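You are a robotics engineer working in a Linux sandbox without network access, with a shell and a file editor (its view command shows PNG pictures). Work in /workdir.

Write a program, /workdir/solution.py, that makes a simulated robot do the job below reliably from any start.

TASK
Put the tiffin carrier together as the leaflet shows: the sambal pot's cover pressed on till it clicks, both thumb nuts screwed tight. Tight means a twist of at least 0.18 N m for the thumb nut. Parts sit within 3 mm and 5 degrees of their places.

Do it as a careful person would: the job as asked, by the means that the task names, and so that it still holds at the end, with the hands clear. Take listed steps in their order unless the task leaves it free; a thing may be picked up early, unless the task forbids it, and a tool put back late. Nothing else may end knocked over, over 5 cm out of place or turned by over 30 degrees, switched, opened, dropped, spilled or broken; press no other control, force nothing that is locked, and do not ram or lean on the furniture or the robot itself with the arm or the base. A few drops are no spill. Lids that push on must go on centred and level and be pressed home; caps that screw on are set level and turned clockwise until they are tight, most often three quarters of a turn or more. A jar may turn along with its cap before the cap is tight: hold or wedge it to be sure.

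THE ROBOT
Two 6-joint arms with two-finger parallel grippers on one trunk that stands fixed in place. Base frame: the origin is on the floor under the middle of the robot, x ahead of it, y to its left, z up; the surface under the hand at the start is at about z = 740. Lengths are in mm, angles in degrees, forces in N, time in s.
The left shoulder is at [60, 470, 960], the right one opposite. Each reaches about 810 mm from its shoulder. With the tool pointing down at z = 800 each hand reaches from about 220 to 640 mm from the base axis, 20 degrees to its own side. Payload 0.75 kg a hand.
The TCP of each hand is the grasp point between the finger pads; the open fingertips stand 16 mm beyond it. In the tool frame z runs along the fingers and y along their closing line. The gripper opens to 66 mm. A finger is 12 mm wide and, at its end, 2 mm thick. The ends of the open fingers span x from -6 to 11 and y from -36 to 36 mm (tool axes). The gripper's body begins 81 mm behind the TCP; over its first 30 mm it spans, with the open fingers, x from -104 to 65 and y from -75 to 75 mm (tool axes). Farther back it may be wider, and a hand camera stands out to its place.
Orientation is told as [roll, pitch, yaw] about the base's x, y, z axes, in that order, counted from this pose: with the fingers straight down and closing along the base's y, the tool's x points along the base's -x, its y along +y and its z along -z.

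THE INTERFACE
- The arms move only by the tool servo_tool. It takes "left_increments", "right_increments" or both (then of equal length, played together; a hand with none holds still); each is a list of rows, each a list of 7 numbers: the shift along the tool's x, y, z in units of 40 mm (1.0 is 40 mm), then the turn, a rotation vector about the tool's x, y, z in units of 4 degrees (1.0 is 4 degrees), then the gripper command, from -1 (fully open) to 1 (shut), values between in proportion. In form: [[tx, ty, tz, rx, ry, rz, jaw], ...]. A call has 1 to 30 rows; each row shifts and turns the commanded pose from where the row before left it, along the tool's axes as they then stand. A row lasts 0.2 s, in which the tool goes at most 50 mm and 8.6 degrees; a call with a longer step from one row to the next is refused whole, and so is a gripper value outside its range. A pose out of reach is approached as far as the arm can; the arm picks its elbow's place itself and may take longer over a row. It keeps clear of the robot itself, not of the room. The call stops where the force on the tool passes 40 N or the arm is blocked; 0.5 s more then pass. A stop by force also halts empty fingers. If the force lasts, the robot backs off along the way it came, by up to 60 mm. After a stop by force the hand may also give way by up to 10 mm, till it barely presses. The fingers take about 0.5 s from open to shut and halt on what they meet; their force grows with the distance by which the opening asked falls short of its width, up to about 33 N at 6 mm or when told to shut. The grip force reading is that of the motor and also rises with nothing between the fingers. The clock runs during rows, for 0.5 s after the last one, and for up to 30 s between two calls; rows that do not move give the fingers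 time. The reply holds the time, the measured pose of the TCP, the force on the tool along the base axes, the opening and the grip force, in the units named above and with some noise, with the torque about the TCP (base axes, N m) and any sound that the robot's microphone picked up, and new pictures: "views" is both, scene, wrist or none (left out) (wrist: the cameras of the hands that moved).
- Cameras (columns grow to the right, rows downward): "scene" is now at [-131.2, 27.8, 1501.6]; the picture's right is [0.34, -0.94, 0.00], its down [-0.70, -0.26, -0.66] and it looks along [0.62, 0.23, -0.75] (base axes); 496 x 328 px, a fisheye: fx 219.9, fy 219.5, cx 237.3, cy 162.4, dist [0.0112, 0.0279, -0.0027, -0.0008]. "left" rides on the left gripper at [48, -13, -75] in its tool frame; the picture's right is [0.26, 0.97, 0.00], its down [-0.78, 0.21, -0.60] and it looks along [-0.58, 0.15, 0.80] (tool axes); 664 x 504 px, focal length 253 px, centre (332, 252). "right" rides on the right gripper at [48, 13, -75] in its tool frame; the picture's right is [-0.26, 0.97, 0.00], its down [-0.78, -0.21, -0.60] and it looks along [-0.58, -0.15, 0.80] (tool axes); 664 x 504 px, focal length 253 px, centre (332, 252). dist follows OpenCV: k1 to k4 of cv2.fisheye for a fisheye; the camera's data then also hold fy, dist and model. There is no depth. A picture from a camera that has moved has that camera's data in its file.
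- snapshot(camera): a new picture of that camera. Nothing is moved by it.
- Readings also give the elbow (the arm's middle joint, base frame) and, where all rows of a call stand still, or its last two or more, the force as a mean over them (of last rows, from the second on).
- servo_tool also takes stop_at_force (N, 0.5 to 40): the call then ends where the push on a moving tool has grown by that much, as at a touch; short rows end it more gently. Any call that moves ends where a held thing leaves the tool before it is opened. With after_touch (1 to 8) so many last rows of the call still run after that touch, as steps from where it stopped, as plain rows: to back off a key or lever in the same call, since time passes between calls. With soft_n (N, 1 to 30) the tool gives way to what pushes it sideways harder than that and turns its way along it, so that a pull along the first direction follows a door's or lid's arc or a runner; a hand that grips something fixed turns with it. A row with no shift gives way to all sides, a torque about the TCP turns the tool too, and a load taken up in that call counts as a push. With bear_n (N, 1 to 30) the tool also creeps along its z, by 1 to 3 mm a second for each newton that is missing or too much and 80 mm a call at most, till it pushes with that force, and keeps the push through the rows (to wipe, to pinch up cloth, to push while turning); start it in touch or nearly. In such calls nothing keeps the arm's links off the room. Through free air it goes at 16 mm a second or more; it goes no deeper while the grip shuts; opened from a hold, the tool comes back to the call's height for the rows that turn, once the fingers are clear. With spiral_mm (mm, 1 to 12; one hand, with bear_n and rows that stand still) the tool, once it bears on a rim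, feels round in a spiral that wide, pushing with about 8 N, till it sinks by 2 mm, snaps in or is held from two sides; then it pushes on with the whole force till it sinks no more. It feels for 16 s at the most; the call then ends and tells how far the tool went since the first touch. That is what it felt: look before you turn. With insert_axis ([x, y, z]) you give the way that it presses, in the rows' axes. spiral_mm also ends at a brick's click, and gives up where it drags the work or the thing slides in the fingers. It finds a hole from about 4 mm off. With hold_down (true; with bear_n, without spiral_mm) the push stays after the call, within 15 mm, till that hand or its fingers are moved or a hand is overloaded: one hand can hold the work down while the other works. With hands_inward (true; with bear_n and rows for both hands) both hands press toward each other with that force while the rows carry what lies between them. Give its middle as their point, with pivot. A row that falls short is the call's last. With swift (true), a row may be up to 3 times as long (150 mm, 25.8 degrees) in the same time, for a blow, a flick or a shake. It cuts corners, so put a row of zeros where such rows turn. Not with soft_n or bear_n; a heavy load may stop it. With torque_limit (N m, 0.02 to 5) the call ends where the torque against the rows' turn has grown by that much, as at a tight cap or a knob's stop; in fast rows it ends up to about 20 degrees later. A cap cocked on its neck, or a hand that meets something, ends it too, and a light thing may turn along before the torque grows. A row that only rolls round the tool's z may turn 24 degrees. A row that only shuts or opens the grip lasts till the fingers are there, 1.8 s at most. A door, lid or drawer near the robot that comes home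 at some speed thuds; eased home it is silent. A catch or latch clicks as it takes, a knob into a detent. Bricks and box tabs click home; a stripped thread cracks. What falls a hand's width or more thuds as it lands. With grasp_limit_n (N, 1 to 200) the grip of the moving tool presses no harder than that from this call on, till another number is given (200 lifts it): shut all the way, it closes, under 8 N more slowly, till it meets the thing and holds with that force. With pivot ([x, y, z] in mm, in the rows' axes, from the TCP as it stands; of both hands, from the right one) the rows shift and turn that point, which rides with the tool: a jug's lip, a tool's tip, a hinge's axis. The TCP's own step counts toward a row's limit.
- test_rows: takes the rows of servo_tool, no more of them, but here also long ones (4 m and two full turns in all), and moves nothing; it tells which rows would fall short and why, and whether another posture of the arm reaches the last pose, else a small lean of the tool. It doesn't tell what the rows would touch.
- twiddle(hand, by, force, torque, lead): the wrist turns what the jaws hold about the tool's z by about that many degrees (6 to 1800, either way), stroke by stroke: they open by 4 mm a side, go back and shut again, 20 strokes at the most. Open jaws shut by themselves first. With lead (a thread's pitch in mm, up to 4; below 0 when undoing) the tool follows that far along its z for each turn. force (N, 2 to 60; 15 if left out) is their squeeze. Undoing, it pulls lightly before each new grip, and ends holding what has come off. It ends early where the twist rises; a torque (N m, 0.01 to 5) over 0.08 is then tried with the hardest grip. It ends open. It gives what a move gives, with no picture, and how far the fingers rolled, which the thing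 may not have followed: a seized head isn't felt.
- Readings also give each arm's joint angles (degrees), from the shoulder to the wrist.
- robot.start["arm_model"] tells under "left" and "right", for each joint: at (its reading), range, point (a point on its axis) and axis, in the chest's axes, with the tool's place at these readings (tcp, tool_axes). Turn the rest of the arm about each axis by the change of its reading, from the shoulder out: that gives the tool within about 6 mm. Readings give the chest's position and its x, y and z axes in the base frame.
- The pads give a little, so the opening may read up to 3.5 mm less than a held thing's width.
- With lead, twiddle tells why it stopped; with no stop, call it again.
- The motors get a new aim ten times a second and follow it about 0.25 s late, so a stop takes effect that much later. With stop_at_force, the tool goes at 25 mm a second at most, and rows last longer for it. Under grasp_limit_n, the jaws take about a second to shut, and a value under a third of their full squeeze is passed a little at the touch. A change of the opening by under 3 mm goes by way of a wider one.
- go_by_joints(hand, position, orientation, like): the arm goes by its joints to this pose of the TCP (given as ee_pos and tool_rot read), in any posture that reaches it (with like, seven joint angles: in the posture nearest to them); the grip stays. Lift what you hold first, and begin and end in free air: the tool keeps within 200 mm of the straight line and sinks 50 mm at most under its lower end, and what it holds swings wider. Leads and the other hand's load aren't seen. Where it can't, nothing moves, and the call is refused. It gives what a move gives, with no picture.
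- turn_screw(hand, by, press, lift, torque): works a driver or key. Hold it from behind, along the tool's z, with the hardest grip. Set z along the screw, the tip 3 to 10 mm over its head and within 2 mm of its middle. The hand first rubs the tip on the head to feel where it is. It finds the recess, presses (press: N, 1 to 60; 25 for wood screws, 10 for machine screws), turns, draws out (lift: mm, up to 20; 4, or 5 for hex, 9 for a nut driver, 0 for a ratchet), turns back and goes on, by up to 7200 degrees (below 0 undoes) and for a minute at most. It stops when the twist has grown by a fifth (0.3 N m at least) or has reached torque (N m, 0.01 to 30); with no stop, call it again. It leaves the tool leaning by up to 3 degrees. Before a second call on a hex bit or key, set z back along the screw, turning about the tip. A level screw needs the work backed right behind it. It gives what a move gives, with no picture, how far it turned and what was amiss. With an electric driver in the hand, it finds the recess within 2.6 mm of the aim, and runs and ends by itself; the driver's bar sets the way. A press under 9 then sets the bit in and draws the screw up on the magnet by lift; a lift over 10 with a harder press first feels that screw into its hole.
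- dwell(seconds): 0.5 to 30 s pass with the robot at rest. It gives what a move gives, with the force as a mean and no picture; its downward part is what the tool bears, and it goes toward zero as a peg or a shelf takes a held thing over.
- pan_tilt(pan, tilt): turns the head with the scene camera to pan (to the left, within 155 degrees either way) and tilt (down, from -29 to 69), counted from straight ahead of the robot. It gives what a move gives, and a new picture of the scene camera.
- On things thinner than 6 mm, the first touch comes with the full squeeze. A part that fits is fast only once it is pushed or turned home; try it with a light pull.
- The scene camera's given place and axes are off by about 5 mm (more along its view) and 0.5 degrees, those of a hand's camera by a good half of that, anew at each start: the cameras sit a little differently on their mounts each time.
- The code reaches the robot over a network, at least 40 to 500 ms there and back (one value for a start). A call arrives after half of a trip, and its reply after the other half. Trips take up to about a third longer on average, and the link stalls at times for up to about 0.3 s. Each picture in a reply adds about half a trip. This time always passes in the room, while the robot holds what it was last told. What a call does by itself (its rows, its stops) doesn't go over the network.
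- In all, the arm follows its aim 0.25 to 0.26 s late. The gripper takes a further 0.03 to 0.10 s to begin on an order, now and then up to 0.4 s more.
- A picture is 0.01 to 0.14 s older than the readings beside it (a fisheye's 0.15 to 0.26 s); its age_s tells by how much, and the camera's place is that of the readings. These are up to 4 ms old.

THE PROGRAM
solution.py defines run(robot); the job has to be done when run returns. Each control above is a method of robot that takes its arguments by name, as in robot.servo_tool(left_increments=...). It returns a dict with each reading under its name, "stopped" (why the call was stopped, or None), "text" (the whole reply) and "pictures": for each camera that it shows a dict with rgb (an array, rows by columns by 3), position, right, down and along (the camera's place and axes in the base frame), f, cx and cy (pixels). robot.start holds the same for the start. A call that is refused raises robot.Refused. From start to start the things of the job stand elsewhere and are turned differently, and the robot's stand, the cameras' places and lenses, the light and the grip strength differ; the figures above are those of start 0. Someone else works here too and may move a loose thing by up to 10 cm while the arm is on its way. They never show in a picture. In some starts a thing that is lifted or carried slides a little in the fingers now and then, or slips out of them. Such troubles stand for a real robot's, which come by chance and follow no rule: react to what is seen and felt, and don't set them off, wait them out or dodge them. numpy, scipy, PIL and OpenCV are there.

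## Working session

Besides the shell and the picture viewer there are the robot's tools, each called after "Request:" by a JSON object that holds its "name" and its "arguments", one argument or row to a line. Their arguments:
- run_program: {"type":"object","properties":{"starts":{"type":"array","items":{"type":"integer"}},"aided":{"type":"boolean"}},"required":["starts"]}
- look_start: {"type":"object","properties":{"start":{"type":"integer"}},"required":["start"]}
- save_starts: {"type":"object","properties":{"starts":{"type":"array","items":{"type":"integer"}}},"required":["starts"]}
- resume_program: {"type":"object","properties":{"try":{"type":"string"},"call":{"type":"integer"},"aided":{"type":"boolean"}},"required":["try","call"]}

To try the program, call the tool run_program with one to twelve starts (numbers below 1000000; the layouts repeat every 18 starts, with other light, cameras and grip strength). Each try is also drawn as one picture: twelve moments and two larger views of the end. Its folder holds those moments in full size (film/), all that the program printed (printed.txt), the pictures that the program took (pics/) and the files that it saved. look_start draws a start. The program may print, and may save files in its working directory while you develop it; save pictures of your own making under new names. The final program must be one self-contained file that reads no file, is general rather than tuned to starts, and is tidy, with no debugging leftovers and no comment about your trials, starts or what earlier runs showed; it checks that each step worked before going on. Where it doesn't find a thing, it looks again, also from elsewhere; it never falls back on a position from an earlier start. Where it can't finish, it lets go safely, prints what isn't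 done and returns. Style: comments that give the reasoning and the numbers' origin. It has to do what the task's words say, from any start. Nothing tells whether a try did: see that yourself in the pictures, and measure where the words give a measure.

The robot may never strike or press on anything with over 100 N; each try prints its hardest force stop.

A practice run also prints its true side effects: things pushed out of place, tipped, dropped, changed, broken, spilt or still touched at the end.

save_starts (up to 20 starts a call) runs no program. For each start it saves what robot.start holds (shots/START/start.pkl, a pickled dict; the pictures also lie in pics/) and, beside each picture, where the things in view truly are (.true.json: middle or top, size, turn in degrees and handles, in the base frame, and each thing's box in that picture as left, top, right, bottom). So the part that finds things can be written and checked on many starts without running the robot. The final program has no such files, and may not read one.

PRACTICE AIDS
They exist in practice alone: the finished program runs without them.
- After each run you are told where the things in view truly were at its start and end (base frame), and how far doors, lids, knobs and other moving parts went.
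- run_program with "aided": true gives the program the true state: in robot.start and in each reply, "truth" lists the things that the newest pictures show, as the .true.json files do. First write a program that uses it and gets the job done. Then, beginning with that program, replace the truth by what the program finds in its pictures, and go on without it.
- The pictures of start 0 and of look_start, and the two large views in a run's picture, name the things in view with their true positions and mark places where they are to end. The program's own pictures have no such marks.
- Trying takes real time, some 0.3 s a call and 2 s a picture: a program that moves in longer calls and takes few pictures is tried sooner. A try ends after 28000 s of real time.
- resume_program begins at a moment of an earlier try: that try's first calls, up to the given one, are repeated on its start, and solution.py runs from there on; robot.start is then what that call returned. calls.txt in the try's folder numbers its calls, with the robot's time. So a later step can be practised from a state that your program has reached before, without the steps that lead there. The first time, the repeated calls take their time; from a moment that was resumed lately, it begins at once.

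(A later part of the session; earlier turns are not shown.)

```bash
cd /workdir; cat src/30_things.py src/40_vision.py
```

```text
# ----------------------------------------------------------------------------
# The things.  Each has its own axes: the origin in the middle of its foot, z up,
# x along its lugs or its length.  The sizes were measured in pictures taken
# from several sides with calibrated cameras.
#
# An outline is a list of edges; an edge is rows of: a point, the direction along
# the edge, the direction outward, and its shade (+1: lighter outside, -1: darker
# outside, 0: either).  Outlines depend on `eye`, the camera's place in those axes.
# ----------------------------------------------------------------------------

TABLE, TRAY_FLOOR = 740.0, 744.0
ROD_X, ROD_TOP = 69.0, 168.8


def circle(radius, z, count, shade=0, x=0, arc=(0, 360)):
    angle = np.radians(arc[0] + (arc[1] - arc[0]) * (np.arange(count) + 0.5) / count)
    c, s, zero = np.cos(angle), np.sin(angle), np.zeros(count)
    return np.array([x + radius * c, radius * s, zero + z, -s, c, zero, c, s, zero, zero + shade]).T


def facing(edge, eye):
    return np.sum((eye - edge[:, :3]) * edge[:, 6:9], axis=1) > 0


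def near_half(edge, eye):
    return edge[facing(edge, eye)]


def band(radius, z_near, z_far, count, eye, shade=0):
    """The outline of a short upright band: at one height in front, at another behind."""
    edge = circle(radius, z_far, count, shade)
    edge[facing(edge, eye), 2] = z_near
    return edge


def stroke(a, b, count, outward=(0, 0, 1), shade=0):
    a, b = np.array(a, float), np.array(b, float)
    points = a + (b - a) * (np.arange(count)[:, None] + 0.5) / count
    return np.c_[points, np.tile([*unit(b - a), *outward, shade], (count, 1))]


def flanks(a, b, radius, count, eye, shade=0):
    """The two lines that bound a cylinder from a to b, as seen from the eye."""
    a, b = np.array(a, float), np.array(b, float)
    along = unit(b - a)
    toward = eye - a - along * ((eye - a) @ along)
    lean = min(radius / np.linalg.norm(toward), 0.99)
    across = np.sqrt(1 - lean ** 2) * np.cross(along, unit(toward))
    return np.vstack([stroke(a + radius * out, b + radius * out, count, out, shade)
                      for out in (lean * unit(toward) + across, lean * unit(toward) - across)])


def both_ends(edges):
    """These edges and their twins, half a turn about z."""
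    return [np.vstack([edge, edge * [-1, -1, 1, -1, -1, 1, -1, -1, 1, 1]]) for edge in edges]


def both_sides(edge):
    return np.vstack([edge, edge * [1, -1, 1, 1, -1, 1, 1, -1, 1, 1]])


def lug_eyes(z):
    return both_ends([circle(9.55, z, 16, 0, ROD_X, (-125, 125)), circle(3.97, z, 12, 0, ROD_X),
                      both_sides(stroke((56, 6.9, z), (61, 6.9, z), 2))])


def tier_outline(eye):
    """The dark blue band round the rim, the foot and flanks of the wall, the two eyes."""
    return [band(52.3, 51, 48.7, 60, eye, -1), band(55, 48.8, 51, 60, eye), near_half(circle(54.5, 5.8, 40), eye),
            flanks((0, 0, 10), (0, 0, 42), 54.5, 6, eye), *lug_eyes(47.4)]


def lid_outline(eye):
    return [circle(55.1, 9.1, 70, -1), near_half(circle(10.05, 9.4, 20, 1), eye),
            flanks((0, 0, 10), (0, 0, 23), 10.05, 4, eye, 1), *lug_eyes(10.5)]


def frame_outline(eye):
    lug = [both_sides(stroke((56, 10.6, 3.4), (79, 10.6, 3.4), 6, (0, 1, 0))),
           stroke((79.9, -9, 3.4), (79.9, 9, 3.4), 6, (1, 0, 0))]
    # The rods mirror what is round them; their threaded ends show better.
    rods = [edge for x in (ROD_X, -ROD_X) for edge in (
        flanks((x, 0, 8), (x, 0, 152), 2.87, 20, eye), flanks((x, 0, 155), (x, 0, 167), 2.95, 8, eye),
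        circle(2, 168.8, 10, 0, x), near_half(circle(2.95, 154.5, 8, 0, x), eye))]
    return [circle(51.85, 9.3, 50), circle(55, 9.3, 50), *both_ends(lug), *rods]


def handle_outline(eye):
    end = [circle(9.55, 5, 20, 0, ROD_X, (-125, 125)), circle(3.47, 5, 12, 1, ROD_X),
           both_sides(stroke((38, 7.9, 2.1), (60, 7.9, 2.1), 5, (0, 1, 0))),
           stroke((33.2, -7, 49.5), (33.2, 7, 49.5), 4, (1, 0, 0)), stroke((30.3, -7, 49.5), (30.3, 7, 49.5), 4, (-1, 0, 0)),
           both_sides(stroke((33.2, 7.7, 8), (33.2, 7.7, 46), 5, (0, 1, 0)))]
    return [flanks((-26, 0, 42), (26, 0, 42), 8.8, 14, eye), *both_ends(end)]


def pot_outline(eye):
    return [circle(20.24, 30, 36, 1), circle(22.1, 30, 36, -1), near_half(circle(21.9, 1.3, 24), eye),
            flanks((0, 0, 4), (0, 0, 26), 21.9, 4, eye)]


def cover_outline(eye):
    return [circle(25.1, 10.6, 48), near_half(circle(25, 0, 48), eye), flanks((0, 0, 1), (0, 0, 10), 25, 2, eye)]


def nut_outline(eye):
    return [circle(12.6, 15.8, 32), circle(3.07, 15.8, 12, 1), near_half(circle(12.55, 3.8, 24), eye),
            flanks((0, 0, 5), (0, 0, 14), 12.55, 4, eye)]


def divider_outline(eye):
    """The plate's outline; its thickness shows on the side that is turned away."""
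    front = 1.55 * np.sign(eye[1])
    ends = [stroke((x, y, 4), (x, y, 33), 8, (x / 50.15, 0, 0)) for x in (50.15, -50.15)
            for y in [-front if eye[0] / x > 1 else front]]
    return [stroke((-47, -front, 37), (47, -front, 37), 20, (0, -front, 0)),
            stroke((-47, front, 37), (47, front, 37), 20, (0, front, 0)),
            stroke((-47, front, 0.4), (47, front, 0.4), 16, (0, 0, -1)), *ends]


def tray_outline(eye):
    """The near edges show at the foot, the far ones at the rim, which is 11 or 14 mm high."""
    edges = np.vstack(both_ends([stroke((150, -135, 12.5), (150, 135, 12.5), 20, (1, 0, 0), 1),
                                 stroke((-125, 160, 12.5), (125, 160, 12.5), 20, (0, 1, 0), 1)]))
    edges[facing(edges, eye), 2] = 0
    return [edges]


def leaflet_outline(eye):
    """The printed face, which leans back from its lower edge, the y axis."""
    return [stroke((0, -205, 0), (0, 205, 0), 40, (-1, 0, 0), -1),
            both_sides(stroke((2, 210, 5), (60, 210, 165), 14, (0, 1, 0), -1))]


def twice(*boxes):
    return [*boxes, *[(-x1, -x0, -y1, -y0, z0, z1) for x0, x1, y0, y1, z0, z1 in boxes]]


class Kind:
    """A shape.  Its body is rings (x, inner and outer radius, z from, z to), upright
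    on the x axis, and boxes (x, y and z, each from and to)."""

    def __init__(self, outline, rings=(), boxes=(), is_round=False):
        self.outline, self.is_round = outline, is_round
        self.rings, self.boxes = np.reshape(rings, (-1, 5)), np.reshape(boxes, (-1, 6))
        # Points on the body for keeping the hands off it, closer together than a finger is wide.
        points = []
        for x, inner, outer, low, high in self.rings:
            for z in np.linspace(high, low, int((high - low) / 9) + 2):
                points.append(circle(outer, z, int(outer) + 3, x=x)[:, :3])
            points += [circle(r, high, int(r) + 1, x=x)[:, :3] for r in np.arange(inner, outer - 2, 12)]
        for box in self.boxes:
            points.append(list(itertools.product(*[np.linspace(a, b, int((b - a) / 8) + 2) for a, b in box.reshape(3, 2)])))
        self.points = np.vstack(points)
        self.radius, self.height = np.hypot(*self.points[:, :2].T).max(), self.points[:, 2].max()

    def edges(self, eye):
        return np.vstack(self.outline(eye))

    def hides(self, points, eye, grow):
        """Which points the body, grown by so many mm, hides from the eye."""
        ray = eye - points + 1e-9
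        low, high = self.boxes[:, None, ::2] - grow, self.boxes[:, None, 1::2] + grow
        a, b = (low - points) / ray, (high - points) / ray
        hidden = (np.minimum(a, b).max(2).clip(0) < np.maximum(a, b).min(2).clip(None, 1)).any(0)
        x, inner, outer, low, high = self.rings.T[:, :, None]
        a, b = (low - grow - points[:, 2]) / ray[:, 2], (high + grow - points[:, 2]) / ray[:, 2]
        enter, leave = np.minimum(a, b).clip(0), np.maximum(a, b).clip(None, 1)
        # Between those heights the ray's distance from the axis must pass through the ring's width.
        dx, dy = points[:, 0] - x, points[:, 1]
        closest = np.clip(-(dx * ray[:, 0] + dy * ray[:, 1]) / (ray[:, 0] ** 2 + ray[:, 1] ** 2), enter, leave)
        first, least, last = (np.hypot(dx + t * ray[:, 0], dy + t * ray[:, 1]) for t in (enter, closest, leave))
        return hidden | ((enter < leave) & (least < outer + grow) & (np.maximum(first, last) > inner - grow)).any(0)


def lugs(low, high):
    return [(x, 4, 9.5, low, high) for x in (ROD_X, -ROD_X)], twice((55, 61, -6.9, 6.9, low, high))


def tier(rings=(), boxes=()):
    eyes, necks = lugs(43.5, 47.4)
    return Kind(tier_outline, [(0, 52.3, 54.5, 4, 51), (0, 0, 51.5, 0, 4), *eyes, *rings], [*necks, *boxes])


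FRAME = Kind(frame_outline, [(0, 51.85, 55, 0, 9.3), (0, 0, 52, 0, 3.6), (ROD_X, 0, 2.9, 3, 168), (-ROD_X, 0, 2.9, 3, 168)],
             twice((55, 79.9, -10.6, 10.6, 0, 3.4)))
SLOTTED_TIER = tier(boxes=twice((-5.3, 5.3, 43, 52, 4, 35)))
PLAIN_TIER = tier()
SEATED_TIER = tier(rings=[(0, 22.56, 26.2, 4, 12.1)])
LID = Kind(lid_outline, [(0, 0, 55, 0, 9.1), (0, 0, 10, 9, 25), *lugs(7, 10.5)[0]], lugs(7, 10.5)[1])
HANDLE = Kind(handle_outline, [(x, 3.5, 9.3, 0, 5) for x in (ROD_X, -ROD_X)],
              [(-30, 30, -6.2, 6.2, 35.8, 48.2), *twice((30.3, 33.2, -7.7, 7.7, 0, 49.5), (33, 60, -7.9, 7.9, 0, 2.1))])
POT = Kind(pot_outline, [(0, 20.2, 22, 1.3, 30), (0, 0, 20, 0, 2)], is_round=True)
COVER = Kind(cover_outline, [(0, 0, 25, 0, 10.6)], is_round=True)
NUT = Kind(nut_outline, [(0, 3, 12.55, 3.8, 15.8), (0, 3, 6, 0, 4)], is_round=True)
DIVIDER = Kind(divider_outline, boxes=[(-50.15, 50.15, -1.55, 1.55, 0.4, 37)])
TRAY = Kind(tray_outline, boxes=twice((145, 150, -160, 160, 0, 14), (-150, 150, 155, 160, 0, 14)))
LEAFLET = Kind(leaflet_outline, boxes=[(z * 0.364, z * 0.364 + 1, -210, 210, z, z + 1) for z in range(1, 266, 12)])
FRONT_EDGE = Kind(lambda eye: [stroke((0, -420, 0), (0, 420, 0), 60, (-1, 0, 0))], boxes=[(0, 1, -1, 1, -30, -29)])


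class Thing:
    def __init__(self, name, kind):
        self.name, self.kind = name, kind
        self.stay = None       # where it is now; None while it is not found
        self.holder = None     # the arm that holds it
        self.seat = None       # its pose in the frame's axes, once it is fitted

    @property
    def pose(self):
        return self.holder.tcp @ self.holder.grip if self.holder else self.stay.pose


class Stay:
    """A spell in which a thing stands still: its pose, and what is known of it without
    pictures.  That is `guess`, in the axes of the stay `base` if it rides on another thing,
    and `doubt`, given as standard deviations or as a covariance in its own axes."""

    def __init__(self, guess, doubt, base=None):
        self.guess, self.base = guess.copy(), base
        self.doubt = doubt if doubt.ndim == 2 else np.diag(doubt ** 2)
        self.pose = self.expected.copy()

    @property
    def expected(self):
        return self.base.pose @ self.guess if self.base else self.guess


# ----------------------------------------------------------------------------
# The hand's body, in tool axes: blocks that taper from one rectangle (z, x from,
# x to, y from, y to) to another.  The task gives its span; the finer shape is
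# from pictures of one hand taken by the other.
# ----------------------------------------------------------------------------

FINGER = [(16, -2, 10, 0, 2.5), (-35, -20, 24, 0, 24), (-48, -26, 33, 0, 27), (-76, -24, 30, 0, 27)]


class Body:
    """Convex blocks, each as its corners and its six outward planes."""

    def __init__(self, blocks):
        self.corners = np.array([[(x, y, z) for z, x0, x1, y0, y1 in block for x in (x0, x1) for y in (y0, y1)]
                                 for block in blocks], float)
        a, b, c = (self.corners[:, k] for k in ([0, 4, 0, 2, 0, 1], [1, 5, 1, 3, 2, 3], [2, 6, 4, 6, 4, 5]))
        normals = unit(np.cross(b - a, c - a))
        self.normals = normals * np.sign(np.sum(normals * (a - self.corners.mean(1, keepdims=True)), 2, keepdims=True))
        self.offsets = np.sum(self.normals * a, 2, keepdims=True)

    def points(self):
        """A grid of points through each block, 20 mm apart at most."""
        grids = []
        for corners in self.corners:
            x, y, z = (np.c_[np.linspace(1, 0, n), np.linspace(0, 1, n)] for n in (np.ptp(corners, axis=0) / 20).astype(int) + 2)
            grids.append(np.einsum("ai,bj,ck,ijkd->abcd", z, x, y, corners.reshape(2, 2, 2, 3)).reshape(-1, 3))
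        return np.vstack(grids)

    def distance(self, points):
        """From each block to each point; a little too small off the corners."""
        return (self.normals @ points.T - self.offsets).max(1)

    def hides(self, points, eye, grow):
        here = self.normals @ points.T - self.offsets - grow
        rate = self.normals @ (eye - points).T + 1e-9
        enter = np.where(rate < 0, -here / rate, 0).max(1).clip(0)
        leave = np.where(rate > 0, -here / rate, 1).min(1).clip(None, 1)
        return (enter < leave).any(0)


def block(x0, x1, y0, y1, z0, z1):
    return (z0, x0, x1, y0, y1), (z1, x0, x1, y0, y1)


def fingers(opening):
    return [[(z, x0, x1, side * (y0 + opening / 2), side * (y1 + opening / 2)) for z, x0, x1, y0, y1 in pair]
            for side in (1, -1) for pair in zip(FINGER, FINGER[1:])]


def hand_body(sign, opening):
    return Body(fingers(opening) + [
        block(-20, 26, -75, 75, -75, -103),                          # the fingers' rail
        block(-105, 34, -24, 24, -85, -140),                         # the motor and its bracket
        block(28, 64, -13 * sign - 12, -13 * sign + 12, -70, -95),   # the camera
        block(-42, 42, -42, 42, -130, -240)])                        # the wrist


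# ----------------------------------------------------------------------------
# Seeing: outlines are fitted to the edges in the hand cameras' pictures
# ----------------------------------------------------------------------------


def sample(image, places):
    """The image's values at these (column, row) places, an array of three axes."""
    return cv2.remap(image, places.astype(np.float32), None, cv2.INTER_LINEAR, borderMode=cv2.BORDER_REPLICATE)


def doubled(v):
    """Directions at twice their angle: the two sides of a thin line then add up."""
    return np.stack([v[..., 0] ** 2 - v[..., 1] ** 2, 2 * v[..., 0] * v[..., 1]], -1)


ODDNESS = 0.004   # a pose five standard deviations from the guess must match a tenth better
FEWEST = 12       # a fit needs so many points of the outline: twice as many as it has unknowns


class View:
    """What a hand's camera has before it at these joint readings."""

    def __init__(self, arm, reading, arms):
        self.arm, self.reading = arm, reading
        self.slip = np.zeros(6)  # what the calibration leaves over, in camera axes
        self.screens = [(other, other.reading.copy(), hand_body(other.sign, other.width))
                        for other in arms if other is not arm]
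        self.fingers = Body(fingers(arm.width))

    @property
    def camera(self):
        return self.arm.tcp_at(self.reading + self.arm.offset) @ self.arm.mount @ from_twist(self.slip)
< truncated lines 320-323 >
...le + self.arm.focal * points[..., :2] / np.maximum(points[..., 2:], 1)

    def shows(self, points, others):
        """Which points (base axes) lie in the picture, not behind a hand or one of `others`."""
        camera = self.camera
        eye, local = camera[:3, 3], apply(inverse(camera), points)
        pixels = self.project(local)
        free = (local[:, 2] > 15) & np.all((pixels > 4) & (pixels < self.arm.size - 5), axis=1)
        bodies = [(camera @ inverse(self.arm.mount), self.fingers, 0.5)]
        bodies += [(arm.tcp_at(reading + arm.offset), body, 1) for arm, reading, body in self.screens]
        rays = unit(points - eye)
        for other in others:
            # Only things near a line of sight are worth the full test.
            toward = other.pose[:3, 3] - eye
            if np.any(toward @ toward - (rays @ toward) ** 2 < other.kind.radius ** 2 + other.kind.height ** 2):
                bodies.append((other.pose, other.kind, 0.5))
        for T, body, grow in bodies:
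            if free.any():
                back = inverse(T)
                free[free] = ~body.hides(apply(back, points[free]), apply(back, eye), grow)
        return free

    def edges_of(self, kind, T, others):
        """The outline's points that can be seen with the thing at T, and their share of it."""
        eye = apply(inverse(T), self.camera[:3, 3])
        edges = kind.edges(eye)
        edges = edges[~kind.hides(edges[:, :3], eye, -0.6)]
        free = self.shows(apply(T, edges[:, :3]), others)
        return edges[free], free.sum() / max(len(free), 1)

    def trace(self, edges, seen):
        """For edge points of a thing at `seen` (camera axes): their pixels, the normals
        there, and how the pixels move with a twist of the thing in its own axes."""
        points = apply(seen, edges[:, :3])
        lens = np.zeros((len(edges), 2, 3))
        lens[:, 0, 0] = lens[:, 1, 1] = 1
        lens[:, :, 2] = -points[:, :2] / points[:, 2:]
        lens = lens @ seen[:3, :3] * (self.arm.focal / points[:, 2])[:, None, None]
        along, outward = (np.einsum("nij,nj->ni", lens, edges[:, k:k + 3]) for k in (3, 6))
        normals = unit(along)[:, ::-1] * [1, -1]
        normals *= np.where(np.sum(normals * outward, 1, keepdims=True) < 0, -1, 1)
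        return self.project(points), normals, np.concatenate([lens, np.cross(edges[:, None, :3], lens)], 2)

    def tempered(self, rows, kind, seen):
        """Sums up a fit's rows (a twist's six columns first) in six rows, and weakens them:
        blur and the model's own errors shift whole edges by some 0.1 pixels or mm,
        which no number of points averages out.  That tells most on the distance."""
        rows, eye = np.linalg.qr(rows, mode="r")[:6], inverse(seen)[:3, 3]
        bias = np.hypot(0.07, 0.1 * np.linalg.norm(eye) / self.arm.focal)
        floor = np.diag(np.r_[[0.6 * bias] * 3, [bias / kind.radius] * 3] ** 2)
        floor[:3, :3] += np.outer(eye, eye) * (bias / kind.radius) ** 2
        return np.linalg.solve(np.linalg.cholesky(np.eye(6) + rows[:, :6] @ floor @ rows[:, :6].T), rows)

    def foresee(self, thing, others):
        """The weights that a Sighting of the thing would have, with edges found to a pixel."""
        edges, _ = self.edges_of(thing.kind, thing.pose, others)
        if len(edges) < 2 * FEWEST:
            return np.zeros((6, 6))
        seen = inverse(self.camera) @ thing.pose
        _, normals, moves = self.trace(edges, seen)
        return self.tempered(np.einsum("ni,nij->nj", normals, moves), thing.kind, seen)


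class Picture(View):
    def __init__(self, arm, data, arms):
        super().__init__(arm, joints_for(arm.shoulder, camera_pose(data) @ inverse(arm.told_mount)), arms)
        self.rgb, self.sightings = np.asarray(data["rgb"]), []
        self._image = self._slopes = self._blurred = None

    @property
    def image(self):
        """Evenly exposed, with the shadows lifted and the grain smoothed."""
        if self._image is None:
            bright = np.percentile(self.rgb[::4, ::4].max(2), 80)
            self._image = cv2.GaussianBlur(190 * (self.rgb.astype(np.float32) / np.float32(bright)) ** 0.8, (0, 0), 0.7)
        return self._image

    @property
    def slopes(self):
        """The direction of each pixel's edge, toward the light side; short where it is faint."""
        if self._slopes is None:
            soft = cv2.GaussianBlur(self.image, (0, 0), 1.0)
            both = np.stack([cv2.Sobel(soft, -1, 1, 0), cv2.Sobel(soft, -1, 0, 1)], 3) / 8
            strongest = np.take_along_axis(both, (both ** 2).sum(3).argmax(2)[:, :, None, None], 2)[:, :, 0]
            self._slopes = strongest / np.sqrt((strongest ** 2).sum(2, keepdims=True) + 2.5 ** 2)
        return self._slopes

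    def shelve(self):
        self._image = self._slopes = self._blurred = None

    def agreement(self, pixels, normals, shades, blur=0):
        """Up to 1: how well the picture's edges run with the outline's, within 2 ** blur pixels."""
        if not blur:
            cosine = np.sum(sample(self.slopes, pixels) * normals, -1)
            return np.where(cosine * shades < 0, 0, cosine ** 2)
        if not self._blurred:
            self._blurred = [doubled(self.slopes)]
            for _ in range(3):
                self._blurred.append(1.5 * cv2.pyrDown(self._blurred[-1]))
        return np.sum(sample(self._blurred[blur], pixels / 2 ** blur) * doubled(normals), -1).clip(-0.2, 1)

    def nearest_edges(self, pixels, normals, shades, reach):
        """How far along each normal the best edge within `reach` pixels lies, and its contrast."""
        steps = np.arange(-reach - 1, reach + 1.01, 0.5)
        line = pixels[:, None] + steps[:, None] * normals[:, None]
        profile = sum(sample(self.image, line + k * normals[:, None, ::-1] * [1, -1]) for k in (-1, 0, 1)) / 3
        change = profile[:, 2:] - profile[:, :-2]
        contrast = np.where(shades[:, None] * change.sum(2) < 0, 0, np.linalg.norm(change, axis=2))
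        left, peak, right = contrast[:, :-2], contrast[:, 1:-1], contrast[:, 2:]
        merit = np.sqrt(peak) * ((peak > left) & (peak >= right)) * np.exp(-0.5 * (steps[2:-2] / reach) ** 2)
        best = np.arange(len(pixels)), merit.argmax(1)
        left, peak, right = left[best], peak[best], right[best]
        between = np.clip(0.5 * (left - right) / (left - 2 * peak + right - 1e-9), -1, 1)
        return steps[2:-2][best[1]] + 0.5 * between, peak * (merit[best] > 0)


def hunt(picture, kind, T, doubt, others, rng):
    """The pose within the doubt (a covariance, own axes) whose outline lies best on edges.

    A swarm of poses is bred from its best members, first on blurred edges, then on sharper ones."""
    edges, _ = picture.edges_of(kind, T, others)
    if len(edges) < FEWEST:
        return T
    edges, seen = edges[::len(edges) // 110 + 1], inverse(picture.camera) @ T
    _, normals, moves = picture.trace(edges, seen)
    slopes, belief = np.einsum("ni,nij->nj", normals, moves), np.linalg.inv(doubt)
    stiffness = slopes.T @ slopes / len(slopes)   # a twist's mean square shift of the edges
    coarsest = int(np.clip(np.log2(np.sqrt(np.sum(stiffness * doubt)) / 1.5), 0, 3))
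    swarm = rng.standard_normal((600, 6)) @ np.linalg.cholesky(doubt).T * rng.uniform(0, 1.5, (600, 1))
    for blur in np.repeat(np.arange(coarsest, -1, -1), 3):
        turns = seen[:3, :3] @ Rotation.from_rotvec(swarm[:, 3:]).as_matrix()
        pixels = picture.project(edges[:, :3] @ turns.transpose(0, 2, 1) + apply(seen, swarm[:, :3])[:, None])
        merit = picture.agreement(pixels, normals, edges[:, 9], blur).mean(1) - ODDNESS * np.sum(swarm @ belief * swarm, 1)
        best = swarm[np.argsort(-merit)[:24]]
        step = np.linalg.cholesky(np.linalg.inv(6 * stiffness / 4 ** blur + 4 * belief))
        swarm = np.vstack([best, np.repeat(best, 10, axis=0) + rng.standard_normal((240, 6)) @ step.T * rng.uniform(0.3, 2, (240, 1))])
    return T @ from_twist(best[0])


class Sighting:
    """One thing's outline fitted in one picture, beginning at the pose `start`.

    `seen` is its pose in camera axes.  A further twist of it in its own axes has
    the misfit `weights @ twist - target`, in standard deviations.  `match` is the
    share of the outline in view that lies on an edge, `share` how much is in view."""

    def __init__(self, picture, kind, start, guess, doubt, others):
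        self.picture, self.pose, self.match, self.merit = picture, start, 0.0, -np.inf
        camera, belief = picture.camera, np.linalg.inv(doubt)
        for turn, reach in enumerate((2.5, 2, 1.5, 1.5)):
            if turn % 2 == 0:
                edges, self.share = picture.edges_of(kind, self.pose, others)
            if len(edges) < FEWEST:
                return
            self.seen, away = inverse(camera) @ self.pose, to_twist(inverse(guess) @ self.pose)
            pixels, normals, moves = picture.trace(edges, self.seen)
            gaps, contrast = picture.nearest_edges(pixels, normals, edges[:, 9], reach)
            slopes, twist = np.einsum("ni,nij->nj", normals, moves), np.zeros(6)
            for k in range(4):
                # A clear edge is found to about 0.3 pixels; stray ones count for less and less.
                trust = np.clip(contrast / 12, 0, 1) * (contrast > 2.5) / 0.3 ** 2
                trust /= 1 + ((gaps - slopes @ twist) / max(0.3, reach / (2 + k))) ** 2
                twist = np.linalg.solve(slopes.T * trust @ slopes + belief, slopes.T * trust @ gaps - belief @ away)
            self.pose = self.pose @ from_twist(twist)
        aligned = picture.agreement((pixels + gaps[:, None] * normals)[None], normals, 0)[0] > 0.3
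        # Close to the lens the model's own errors of 0.2 mm are more than a pixel.
        near = np.maximum(0.75, 0.25 * np.linalg.norm(moves[:, 0, :3], axis=1))
        self.hits = (np.abs(gaps - slopes @ twist) < near) & (contrast > 2.5) & aligned
        self.match = self.hits.mean()
        self.merit = self.match - ODDNESS * (away + twist) @ belief @ (away + twist)
        rows = picture.tempered(np.c_[slopes, gaps] * np.sqrt(trust)[:, None], kind, self.seen)
        self.weights, self.target = rows[:, :6], rows[:, 6]
        self.stay, self.misfit = None, None

    @property
    def is_good(self):
        return self.match > 0.55 and self.merit > 0.45


def best_sighting(picture, kind, guess, doubt, others, rng):
    """Fits from the guess itself and from up to three hunts; a very good fit ends it early."""
    best = Sighting(picture, kind, guess, guess, doubt, others)
    for _ in range(3):
        if best.merit > 0.85 or best.share < 0.02:
            break
        found = Sighting(picture, kind, hunt(picture, kind, guess, doubt, others, rng), guess, doubt, others)
        again = np.abs(apply(found.pose, kind.points[::20]) - apply(best.pose, kind.points[::20])).max() < 1
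        best = max(best, found, key=lambda sighting: sighting.merit)
        if again:
            break
    return best


# What is not known of an arm at the start: the task gives 2 to 6 degrees for the
# tool, made up by the joints' zeros, and some mm and 0.3 degrees for the camera.
CALIBRATION_DOUBT = np.r_[1.5, 1, 1, 3, 2, 3, spread((2.5, 2.5, 3.5), 0.3)]
SLIP_DOUBT = spread(0.3, 0.1)


class Adjustment:
    """One round of least squares over each arm's joint offsets and camera mount, each
    picture's slip and each stay's pose.  It moves them all to what best explains the
    sightings, and then tells how sure they are."""

    def __init__(self, arms, pictures, stays):
        stays = [*stays, *[s.stay for picture in pictures for s in picture.sightings]]
        stays = list(dict.fromkeys(stays + [stay.base for stay in stays if stay.base]))
        self.slots, self.size = {}, 0
        for item in [*arms, *pictures, *stays]:
            self.slots[item] = self.size + np.arange(12 if item in arms else 6)
            self.size += len(self.slots[item])
        normal, pull = np.zeros((self.size, self.size)), np.zeros(self.size)

        def add(items, rows, misfit, weight):
            slot = self.slot(items)
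            normal[np.ix_(slot, slot)] += rows.T @ weight @ rows
            pull[slot] -= rows.T @ weight @ misfit

        for arm in arms:
            away = np.r_[arm.offset, to_twist(inverse(arm.told_mount) @ arm.mount)]
            add([arm], np.eye(12), away, np.diag(CALIBRATION_DOUBT ** -2))
        for stay in stays:
            # A thing may lean on a rim or a peg, so a guess that is far off loses its weight.
            away = to_twist(inverse(stay.expected) @ stay.pose)
            weight = np.linalg.inv(stay.doubt + np.diag(away ** 2) / 4)
            if stay.base:
                add([stay, stay.base], np.c_[np.eye(6), -adjoint(inverse(stay.guess))], away, weight)
            else:
                add([stay], np.eye(6), away, weight)
        for picture in pictures:
            add([picture], np.eye(6), picture.slip, np.diag(SLIP_DOUBT ** -2))
            for s, (local, slopes) in zip(picture.sightings, self.links(picture, [s.stay for s in picture.sightings])):
                misfit = s.weights @ to_twist(inverse(s.seen) @ local) - s.target
                # A sighting counts in full at first, and less if it then stays at odds with the rest.
                s.misfit = 0 if s.misfit is None else misfit @ misfit
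                add([picture.arm, picture, s.stay], s.weights @ slopes, misfit, np.eye(6) / (1 + s.misfit / 25))
        self.factor = cho_factor(normal, check_finite=False)
        step = cho_solve(self.factor, pull, check_finite=False)
        for arm in arms:
            arm.offset = arm.offset + step[self.slots[arm]][:6]
            arm.mount = arm.mount @ from_twist(step[self.slots[arm]][6:])
        for picture in pictures:
            picture.slip = picture.slip + step[self.slots[picture]]
        for stay in stays:
            stay.pose = stay.pose @ from_twist(step[self.slots[stay]])

    def slot(self, items):
        return np.concatenate([self.slots[item] for item in items])

    @staticmethod
    def links(picture, stays):
        """Each stay's pose in camera axes, and how that moves with the unknowns of arm, picture and stay."""
        arm, back = picture.arm, inverse(picture.camera)
        slopes = np.c_[adjoint(back) @ jacobian(arm.shoulder, picture.reading + arm.offset), np.eye(6), np.eye(6)]
        return [(back @ stay.pose, np.c_[-adjoint(inverse(back @ stay.pose)) @ slopes, np.eye(6)]) for stay in stays]

    def covariance(self, *items):
        slot = self.slot(items)
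        return cho_solve(self.factor, 1.0 * (np.arange(self.size)[:, None] == slot), check_finite=False)[slot]

    def doubt(self, picture, stay):
        """How unsure a stay's pose is as this camera sees it."""
        _, slopes = self.links(picture, [stay])[0]
        return slopes @ self.covariance(picture.arm, picture, stay) @ slopes.T
```

```bash
cd /workdir; cat src/50_room.py src/60_finding.py
```

```text
# ----------------------------------------------------------------------------
# Keeping clear, and getting about
# ----------------------------------------------------------------------------

PLATFORM = 185, 840   # the front and the top of the slab that the arms stand on
FOREARM_RADIUS = 55
ELBOW_ROOM = 15       # both arms stray, so they are kept so many mm farther from each other than from things


def beside_forearm(frame, points):
    """How far these points are from the forearm that begins at this frame."""
    x, y, z = apply(inverse(frame), points).T
    return np.sqrt((x - x.clip(0, FOREARM)) ** 2 + y ** 2 + z ** 2) - FOREARM_RADIUS


class Clearance:
    """Tells for joint angles how near the arm, and its load, come to anything else.

    `shapes` are pairs of a kind and a pose.  The `other` arm counts where it is, and with
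    its hand rolled by each of the angles `rolls`."""

    def __init__(self, arm, opening, shapes, other=None, rolls=(0,)):
        self.arm, self.other, self.body = arm, other, hand_body(arm.sign, opening)
        self.points = np.vstack([apply(T, kind.points) for kind, T in shapes] + [np.zeros((1, 3))])
        self.load = apply(arm.grip, arm.held.kind.points[::2]) if arm.held else np.zeros((1, 3))
        if other:
            frames, hand = joint_frames(other.shoulder, other.q), hand_body(other.sign, max(other.width, other.opening))
            self.other_hand = np.vstack([apply(frames[-1] @ about(2, roll), hand.points) for roll in rolls])
            self.other_forearm = apply(frames[2], np.linspace((0, 0, 0), (FOREARM, 0, 0), 16))

    def tree(self):
        return cKDTree(self.points)

    def of_hand(self, T):
        """The hand's part, without the table.  Its bulk is less well known than
        the fingers are, and swings wider, so it is taken as 5 mm larger."""
        x, _, z = apply(T, self.body.corners.reshape(-1, 3)).T
        room = min(np.maximum(x - PLATFORM[0], z - PLATFORM[1]).min(), x.min() - 60, 40.0)
        local = apply(inverse(T), self.points)
        local = local[np.all(np.abs(local + [20, 0, 110]) < [130, 120, 170], axis=1)]
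        if not len(local):
            return room
        gaps = self.body.distance(local).min(1)
        return min(gaps[:-4].min(), gaps[-4:].min() - 5, room)

    def between_arms(self, q):
        frames = joint_frames(self.arm.shoulder, q)
        if not self.other or np.linalg.norm(self.other_hand[0] - frames[-1][:3, 3]) > 600:
            return 40.0
        least = 40.0 + ELBOW_ROOM
        for points, girth in ((self.other_hand, 0), (self.other_forearm, FOREARM_RADIUS)):
            local = apply(inverse(frames[-1]), points)
            least = min(least, min(self.body.distance(local).min(), beside_forearm(frames[2], points).min()) - girth)
            if self.arm.held:
                least = min(least, cdist(local[::3], self.load[::3]).min() - girth - 5)
        return least - ELBOW_ROOM

    def __call__(self, q):
        frames = joint_frames(self.arm.shoulder, q)
        load = apply(frames[-1], self.load)
        x, y, z = np.vstack([apply(frames[-1], self.body.corners.reshape(-1, 3)), load]).T
        # The table lies below, and the room's walls stand beyond it.
        return min(self.of_hand(frames[-1]), self.tree.query(load, distance_upper_bound=40)[0].min(),
                   beside_forearm(frames[2], self.points[::3]).min(), self.between_arms(q),
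                   z.min() - TRAY_FLOOR, 820 - x.max(), 640 - np.abs(y).max())

    def along(self, way, floor):
        """The least clearance on the way through these joint angles; the test ends below `floor`."""
        least = 40.0
        for a, b in zip(way, way[1:]):
            # A degree of each joint moves the hand by at most about so many mm.
            count = int(np.linalg.norm((b - a) * [11, 11, 8, 4, 4, 2]) / 18) + 1
            for k in range(count):
                least = min(least, self(a + (b - a) * (k + 1) / count))
                if least < floor:
                    return least
        return least


def raised(arm, q, height):
    """The joint angles for the same pose lifted to this height, and drawn in as far as that needs."""
    T = arm.tcp_at(q)
    T[2, 3] = max(T[2, 3], height)
    inward = unit((arm.shoulder - T[:3, 3]) * [1, 1, 0])
    found = (arm.reach(shift(*inward * mm) @ T) for mm in range(0, 200, 10))
    return next((q for q in found if q is not None), q)


def route(arm, goal, clearance):
    """Joint angles to pass on the way to the goal's: the shortest way that keeps 20 mm
    clear, or else the clearest.  None if every way comes too near to something."""
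    start, ways = arm.q, [[goal]]
    for height in (860, 930, 1000, 1070):
        up, over = raised(arm, start, height), raised(arm, goal, height)
        drawn_in = (up + over) / 2 + [0, -25, 20, 0, 5, 0]
        ways += [[up, goal], [over, goal], [up, over, goal], [up, drawn_in, over, goal]]
    if clearance(goal) < 0:
        return None
    enough = min(20, clearance(start) - 1, clearance(goal) - 1)
    best, most = None, min(8, enough - 3)
    for way in ways:
        least = clearance.along([start, *way], most)
        if least > most:
            best, most = way, least
        if most >= enough:
            break
    return best


# ----------------------------------------------------------------------------
# The room: the arms, the things, and the pictures that tell where they are
# ----------------------------------------------------------------------------

# This line of sight from a hand's camera (tool axes) passes well clear of the fingers.
SIGHT = unit(np.array([-0.27, 0, 0.96]))
CALIBRATED = spread(0.8, 0.25)   # how far a calibrated camera may be from where it is thought to be
PLAY = spread((0.6, 0.6, 0.4), (0.4, 0.4, 0.6))   # an eye is 1 mm wider than its rod all round


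def standing(mm, degrees):
    """The doubt of a thing on a level floor: it may only shift and turn."""
    return spread((mm, mm, 0.3), (0.2, 0.2, degrees))


class Room:
    def __init__(self, robot):
        self.robot = robot
        self.arms = [Arm(robot, "left"), Arm(robot, "right")]
        self.arms[0].other, self.arms[1].other = self.arms[::-1]
        self.things, self.pictures, self.belief = [], [], None
        self.frame, self.fitted = None, []
        self.rng = np.random.default_rng(0)

    def known(self, *but):
        return [thing for thing in self.things if thing.stay and thing not in but]

    def shapes(self, *but):
        return [(thing.kind, thing.pose) for thing in self.known(*but)]

    def floor_at(self, place):
        for tray in self.known():
            if tray.kind is TRAY and np.all(np.abs(apply(inverse(tray.pose), (*place[:2], 0))[:2]) < (150, 160)):
                return TRAY_FLOOR
        return TABLE

    def bears(self, points):
        """Whether there is table under all these points."""
        return points[:, 0].min() > 255

    def clearance(self, arm):
        return Clearance(arm, max(arm.width, arm.opening), self.shapes(arm.held), arm.other)

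    def travel(self, arm, goal):
        """Takes the arm to these joint angles, with the other one out of the way."""
        self.park(arm.other)
        way = route(arm, goal, self.clearance(arm))
        if way is None:
            raise Trouble(f"there is no clear way for the {arm.side} arm")
        arm.go(way)

    def make_way(self, arm, down, up):
        """Parks the other arm if it is near where this hand is about to go, straight down and up."""
        clearance = Clearance(arm, max(arm.width, arm.opening) + 8, [], arm.other)
        way = [joints_for(arm.shoulder, shift(z=z) @ arm.tcp) for z in np.linspace(-down, up, 9)]
        if min(clearance.between_arms(q) for q in [arm.q, *way] if q is not None) < 3:
            log('   MAKE WAY')
            self.park(arm.other)

    @staticmethod
    def parking(arm):
        """High over the arm's own corner of the table."""
        return shift(310, 400 * arm.sign, 1020) @ DOWN

    def is_parked(self, arm):
        return np.linalg.norm(arm.miss(self.parking(arm))[:3]) < 40

    def park(self, arm):
        if not self.is_parked(arm):
            way = route(arm, joints_for(arm.shoulder, self.parking(arm)), self.clearance(arm))
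            if way is None:
                raise Trouble(f"there is no clear way back for the {arm.side} arm")
            arm.go(way)

    def renew(self, thing, T, doubt):
        """The thing has moved or may have, so earlier pictures no longer tell where it is."""
        thing.stay = Stay(T, doubt)

    def stir(self, mm=1.0, degrees=0.7):
        """The carrier has been touched and may have slid by about so much."""
        frame = self.frame
        self.renew(frame, shift(*frame.pose[:2, 3], TABLE) @ about(2, heading(frame.pose)), standing(mm, degrees))
        for thing in self.fitted:
            thing.stay = Stay(thing.seat, PLAY, frame.stay)

    def adjust(self, *fresh, rounds=1):
        pictures = [picture for picture in self.pictures if picture.sightings]
        # The first pictures, from all over the table, and the latest are enough for the calibration.
        pictures = list(dict.fromkeys([*pictures[:20], *pictures[-40:], *fresh]))
        return [Adjustment(self.arms, pictures, [thing.stay for thing in self.known()]) for _ in range(rounds)][-1]

    def photograph(self, arm):
        picture = Picture(arm, self.robot.snapshot(camera=arm.side)["pictures"][arm.side], self.arms)
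        self.pictures.append(picture)
        return picture

    def sight(self, picture, thing):
        """Fits the thing's outline where it should be, and failing that in a wider round."""
        if thing.holder:
            thing.holder.grip = inverse(thing.holder.tcp) @ thing.stay.pose
        doubt = self.adjust(picture).doubt(picture, thing.stay) + np.diag(spread(0.2, 0.1) ** 2)
        for wider in (1.5, 4):
            record(self, picture, thing, doubt * wider ** 2)
            sighting = best_sighting(picture, thing.kind, thing.stay.pose, doubt * wider ** 2, self.known(thing), self.rng)
            log('   look', self.pictures.index(picture), picture.arm.side, thing.name, 'match %.2f share %.2f' % (sighting.match, sighting.share), to_twist(inverse(thing.stay.pose) @ sighting.pose) * [1, 1, 1, 57, 57, 57] if sighting.match else '', 'sd %.1f' % np.sqrt(np.trace(doubt[:3, :3])))
            if sighting.is_good:
                sighting.stay = thing.stay
                picture.sightings.append(sighting)
                return True
        return False

    def look(self, arm, things):
        """Takes a picture and returns those of the things that are found in it."""
        picture = self.photograph(arm)
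        found = [thing for thing in things if self.sight(picture, thing)]
        picture.shelve()
        self.belief = self.adjust(rounds=3)
        for thing in things:
            if thing.holder:
                thing.holder.grip = inverse(thing.holder.tcp) @ thing.stay.pose
        keep(self, picture, things, found)
        return found

    def viewpoints(self, arm, point):
        """Joint angles, drawn by lot, from which the arm's camera has this point before it."""
        toward = point - arm.shoulder
        facing_it, clearance = about(2, np.degrees(np.arctan2(toward[1], toward[0]))), self.clearance(arm)
        for lean, side, yaw, far in self.rng.uniform((-5, -45, -170, 115), (70, 45, 170, 270), (600, 4)):
            turn = (facing_it @ about(1, -lean) @ about(0, side) @ about(2, yaw) @ DOWN)[:3, :3]
            q = arm.reach(pose(turn, point - turn @ (arm.mount[:3, 3] + far * SIGHT)), 3)
            if q is not None and clearance(q) > 15:
                yield q

    def measure(self, thing, bases, points, within, movers, views=1):
        """Looks till it is known within so many mm how these points of the thing (its axes)
        lie to the last of `bases`; the other bases help to find that one.

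        Each time the view is taken that promises most.  The arms `movers` go where they
        are needed.  The thing has to show in at least so many `views`."""
        pair, seen, still = [thing, *bases[-1:]], [], list(self.arms)
        places = apply(thing.pose, points)
        moves = np.array([np.hstack([sign * adjoint(shift(*-place) @ part.pose)[:3] for part, sign in zip(pair, (1, -1))])
                          for place in places]) * [[1], [1], [0.5]]

        def blur(covariance):
            return np.sqrt(np.einsum("kij,jl,kil->k", moves, covariance, moves).max())

        def promise(arm, q):
            view = View(arm, q - arm.offset, self.arms)
            weights = block_diag(*[view.foresee(part, self.known(part)) for part in pair])
            camera = np.vstack([adjoint(inverse(part.pose) @ view.camera) for part in pair]) * CALIBRATED
            gain = covariance @ weights.T
            noise = np.eye(len(weights)) + weights @ (covariance + camera @ camera.T) @ weights.T
            # Going somewhere has to be worth a sixth of the error, and more if it is far.
            effort = np.abs(q - arm.q).sum()
            return blur(covariance - gain @ np.linalg.solve(noise, gain.T)) * (1 + 0.15 * (effort > 0) + effort / 2500)

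        self.belief = self.adjust()
        for _ in range(views + 5):
            covariance = self.belief.covariance(*[part.stay for part in pair])
            if blur(covariance) < within and seen.count(thing) >= views and pair[-1] in seen:
                log('  measured blur %.2f' % blur(covariance), *[truth(self, part) for part in pair])
                return
            choices = [(promise(arm, arm.q), arm, arm.q) for arm in still]
            if not choices or min(choice[0] for choice in choices) > min(within, 0.9 * blur(covariance)):
                choices += [(promise(arm, q), arm, q) for arm in movers
                            for q in itertools.islice(self.viewpoints(arm, places.mean(0)), 40)]
            for hope, arm, q in sorted(choices, key=lambda choice: choice[0])[:6]:
                way = route(arm, q, self.clearance(arm)) if np.any(q != arm.q) else []
                if way is not None:
                    log('   view', arm.side, 'blur %.2f -> %.2f' % (blur(covariance), hope), 'moves' if way else 'stays')
                    arm.go(way)
                    seen += self.look(arm, [*bases, thing])
                    still = [other for other in still if other is not arm]
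                    break
        if thing not in seen or pair[-1] not in seen or blur(self.belief.covariance(*[part.stay for part in pair])) > 2 * within:
            raise Trouble(f"the {thing.name if thing not in seen else pair[-1].name} is not to be seen where it should be")


# ----------------------------------------------------------------------------
# Finding the things
# ----------------------------------------------------------------------------

CELL = 2.5   # mm; the plan of the table has cells of this size
PLAN = np.stack(np.meshgrid(np.arange(140, 880, CELL), np.arange(-660, 660, CELL), indexing="ij"), -1)


class Plan:
    """The edges in some pictures, laid onto level planes over the table and averaged.  Only
    an edge that truly lies at a plane's height falls on the same spot from every side."""

    def __init__(self, pictures, blur):
        self.pictures, self.blur, self.layers = pictures, blur, {}

    def layer(self, z):
        if z not in self.layers:
            points = np.dstack([PLAN, np.full(PLAN.shape[:2], z)])
            total, weights = 0, 0.01
            for picture in self.pictures:
                local = apply(inverse(picture.camera), points)
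                pixels = picture.project(local).astype(np.float32)
                slopes = sample(picture.slopes, pixels)
                across = np.stack([np.sum(slopes * step, -1) for step in np.gradient(pixels, axis=(0, 1))], -1)
                shown = picture.shows(points[::4, ::4].reshape(-1, 3), []).reshape(points[::4, ::4].shape[:2])
                weight = cv2.resize(np.float32(shown), points.shape[1::-1]) * (300 / np.linalg.norm(local, axis=2)) ** 3
                total += doubled(unit(across)) * (np.sum(slopes ** 2, -1) * weight)[..., None]
                weights += weight
            self.layers[z] = cv2.GaussianBlur(np.float32(total / weights[..., None]), (0, 0), self.blur / CELL)
        return self.layers[z]

    def likely(self, kind, floor, angles):
        """Poses at which the kind's outline, as seen from above, lies on edges; the best first."""
        eye = np.array([0.01, 0.01, 1e5])
        edges = kind.edges(eye)
        edges = edges[(np.abs(edges[:, 5]) < 0.1) & ~kind.hides(edges[:, :3], eye, -0.6)]
        edges = edges[::len(edges) // 80 + 1]
        rim, (rows, columns) = int(np.abs(edges[:, :2]).sum(1).max() / CELL) + 1, PLAN.shape[:2]
        heights = np.round((floor + edges[:, 2]) / 3) * 3
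        layers = {z: np.pad(self.layer(z), [(rim, rim), (rim, rim), (0, 0)]) for z in set(heights)}
        marks = np.zeros((len(angles), rows, columns), np.float32)
        for mark, angle in zip(marks, angles):
            cells = np.round(apply(about(2, angle), edges[:, :3])[:, :2] / CELL).astype(int) + rim
            normals = np.float32(doubled(apply(about(2, angle + 90), edges[:, 3:6])))
            for (i, j), z, normal in zip(cells, heights, normals):
                mark += cv2.transform(layers[z][i:i + rows, j:j + columns], normal[None])
        best, turn = marks.max(0) / len(edges), marks.argmax(0)
        while best.max() > 0.08:
            cell = np.unravel_index(best.argmax(), best.shape)
            self.mark = best[cell]
            yield shift(*PLAN[cell], floor) @ about(2, angles[turn[cell]])
            best[np.linalg.norm(PLAN - PLAN[cell], axis=2) < 8 + kind.radius / 4] = 0


ON_A_FLOOR = (TABLE + TRAY_FLOOR) / 2
TIERS = SLOTTED_TIER, PLAIN_TIER, SEATED_TIER


def clearest(room, pictures, kind, T, count):
    """The pictures that show most of a thing at T, and from nearest."""
    def worth(picture):
        return picture.edges_of(kind, T, room.known(*[thing for thing in room.known() if np.all(thing.pose == T)]))[1] ** 2 / np.linalg.norm(picture.camera[:3, 3] - T[:3, 3])
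    marks = {picture: worth(picture) for picture in pictures}
    return [picture for picture in sorted(pictures, key=marks.get)[::-1][:count] if marks[picture] > 0.5 ** 2 / 600]


def calibrate(room, pictures):
    """The hands are read some degrees wrong, so the pictures do not agree at first.  The tiers
    and the lid are plain enough in single pictures; finding them in all others puts that right."""
    rough, finds = np.diag(spread((5, 5, 10), (3, 3, 7)) ** 2), []
    for picture in pictures:
        plan = Plan([picture], 4)
        for kind in (PLAIN_TIER, LID):
            for T in itertools.islice(plan.likely(kind, ON_A_FLOOR, range(0, 180, 10)), 2):
                sighting = best_sighting(picture, kind, T, rough, [], room.rng)
                if sighting.merit > 0.7 and sighting.share > 0.6:
                    finds.append((sighting, kind))
    for sighting, kind in sorted(finds, key=lambda find: -find[0].merit):
        T = sighting.picture.camera @ sighting.seen
        thing = next((thing for thing in room.things if thing.kind.outline is kind.outline and not thing.stay), None)
        if thing and all(np.linalg.norm((other.pose - T)[:2, 3]) > 80 for other in room.known()):
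            room.renew(thing, shift(*T[:2, 3], ON_A_FLOOR) @ about(2, heading(T)), spread((40, 40, 2.5), (0.5, 0.5, 10)))
            sighting.stay = thing.stay
            sighting.picture.sightings.append(sighting)
            room.adjust(rounds=3)
            views = [picture for picture in clearest(room, pictures, kind, thing.pose, 9) if picture is not sighting.picture]
            views.sort(key=lambda picture: np.abs(picture.reading - sighting.picture.reading).sum() + 999 * (picture.arm is not sighting.picture.arm))
            found = sum(room.sight(picture, thing) for picture in views)
            log('seed', thing.name, '%.2f' % sighting.merit, found, len(views))
            if found < 2:
                for picture in pictures:
                    picture.sightings = [s for s in picture.sightings if s.stay is not thing.stay]
                thing.stay = None
            room.adjust(rounds=3)


def search(room, plan, thing):
    """Tries the outline at the likeliest free places, and takes the one where several pictures agree best."""
    kind, best, most = thing.kind, None, 0.0
    taken = cKDTree(np.vstack([apply(other.pose, other.kind.points) for other in room.known() if other.kind in GRASPS] + [[0, 0, 0]])[:, :2])
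    angles = [0] if kind.is_round else range(0, 180, 5)
    free = (T for T in plan.likely(kind, ON_A_FLOOR, angles) if np.mean(taken.query(apply(T, kind.points)[:, :2])[0] < 6) < 0.25)
    doubt = np.diag(spread((2.5, 2.5, 3), (1.5, 1.5, 3)) ** 2)
    out = []
    for T in itertools.islice(free, 5):
        merits = [best_sighting(picture, kind, T, doubt, room.known(), room.rng).merit for picture in clearest(room, plan.pictures, kind, T, 4)]
        mark = sum(sorted(np.clip(merits, 0, 1))[-3:]) / 3
        out.append((T, plan.mark, mark))
        if mark > most:
            best, most = T, mark
    note(thing, out)
    if best is not None:
        room.renew(thing, best, spread((4, 4, 3), (1, 1, 5)))
        for picture in clearest(room, plan.pictures, kind, best, 4):
            room.sight(picture, thing)
```

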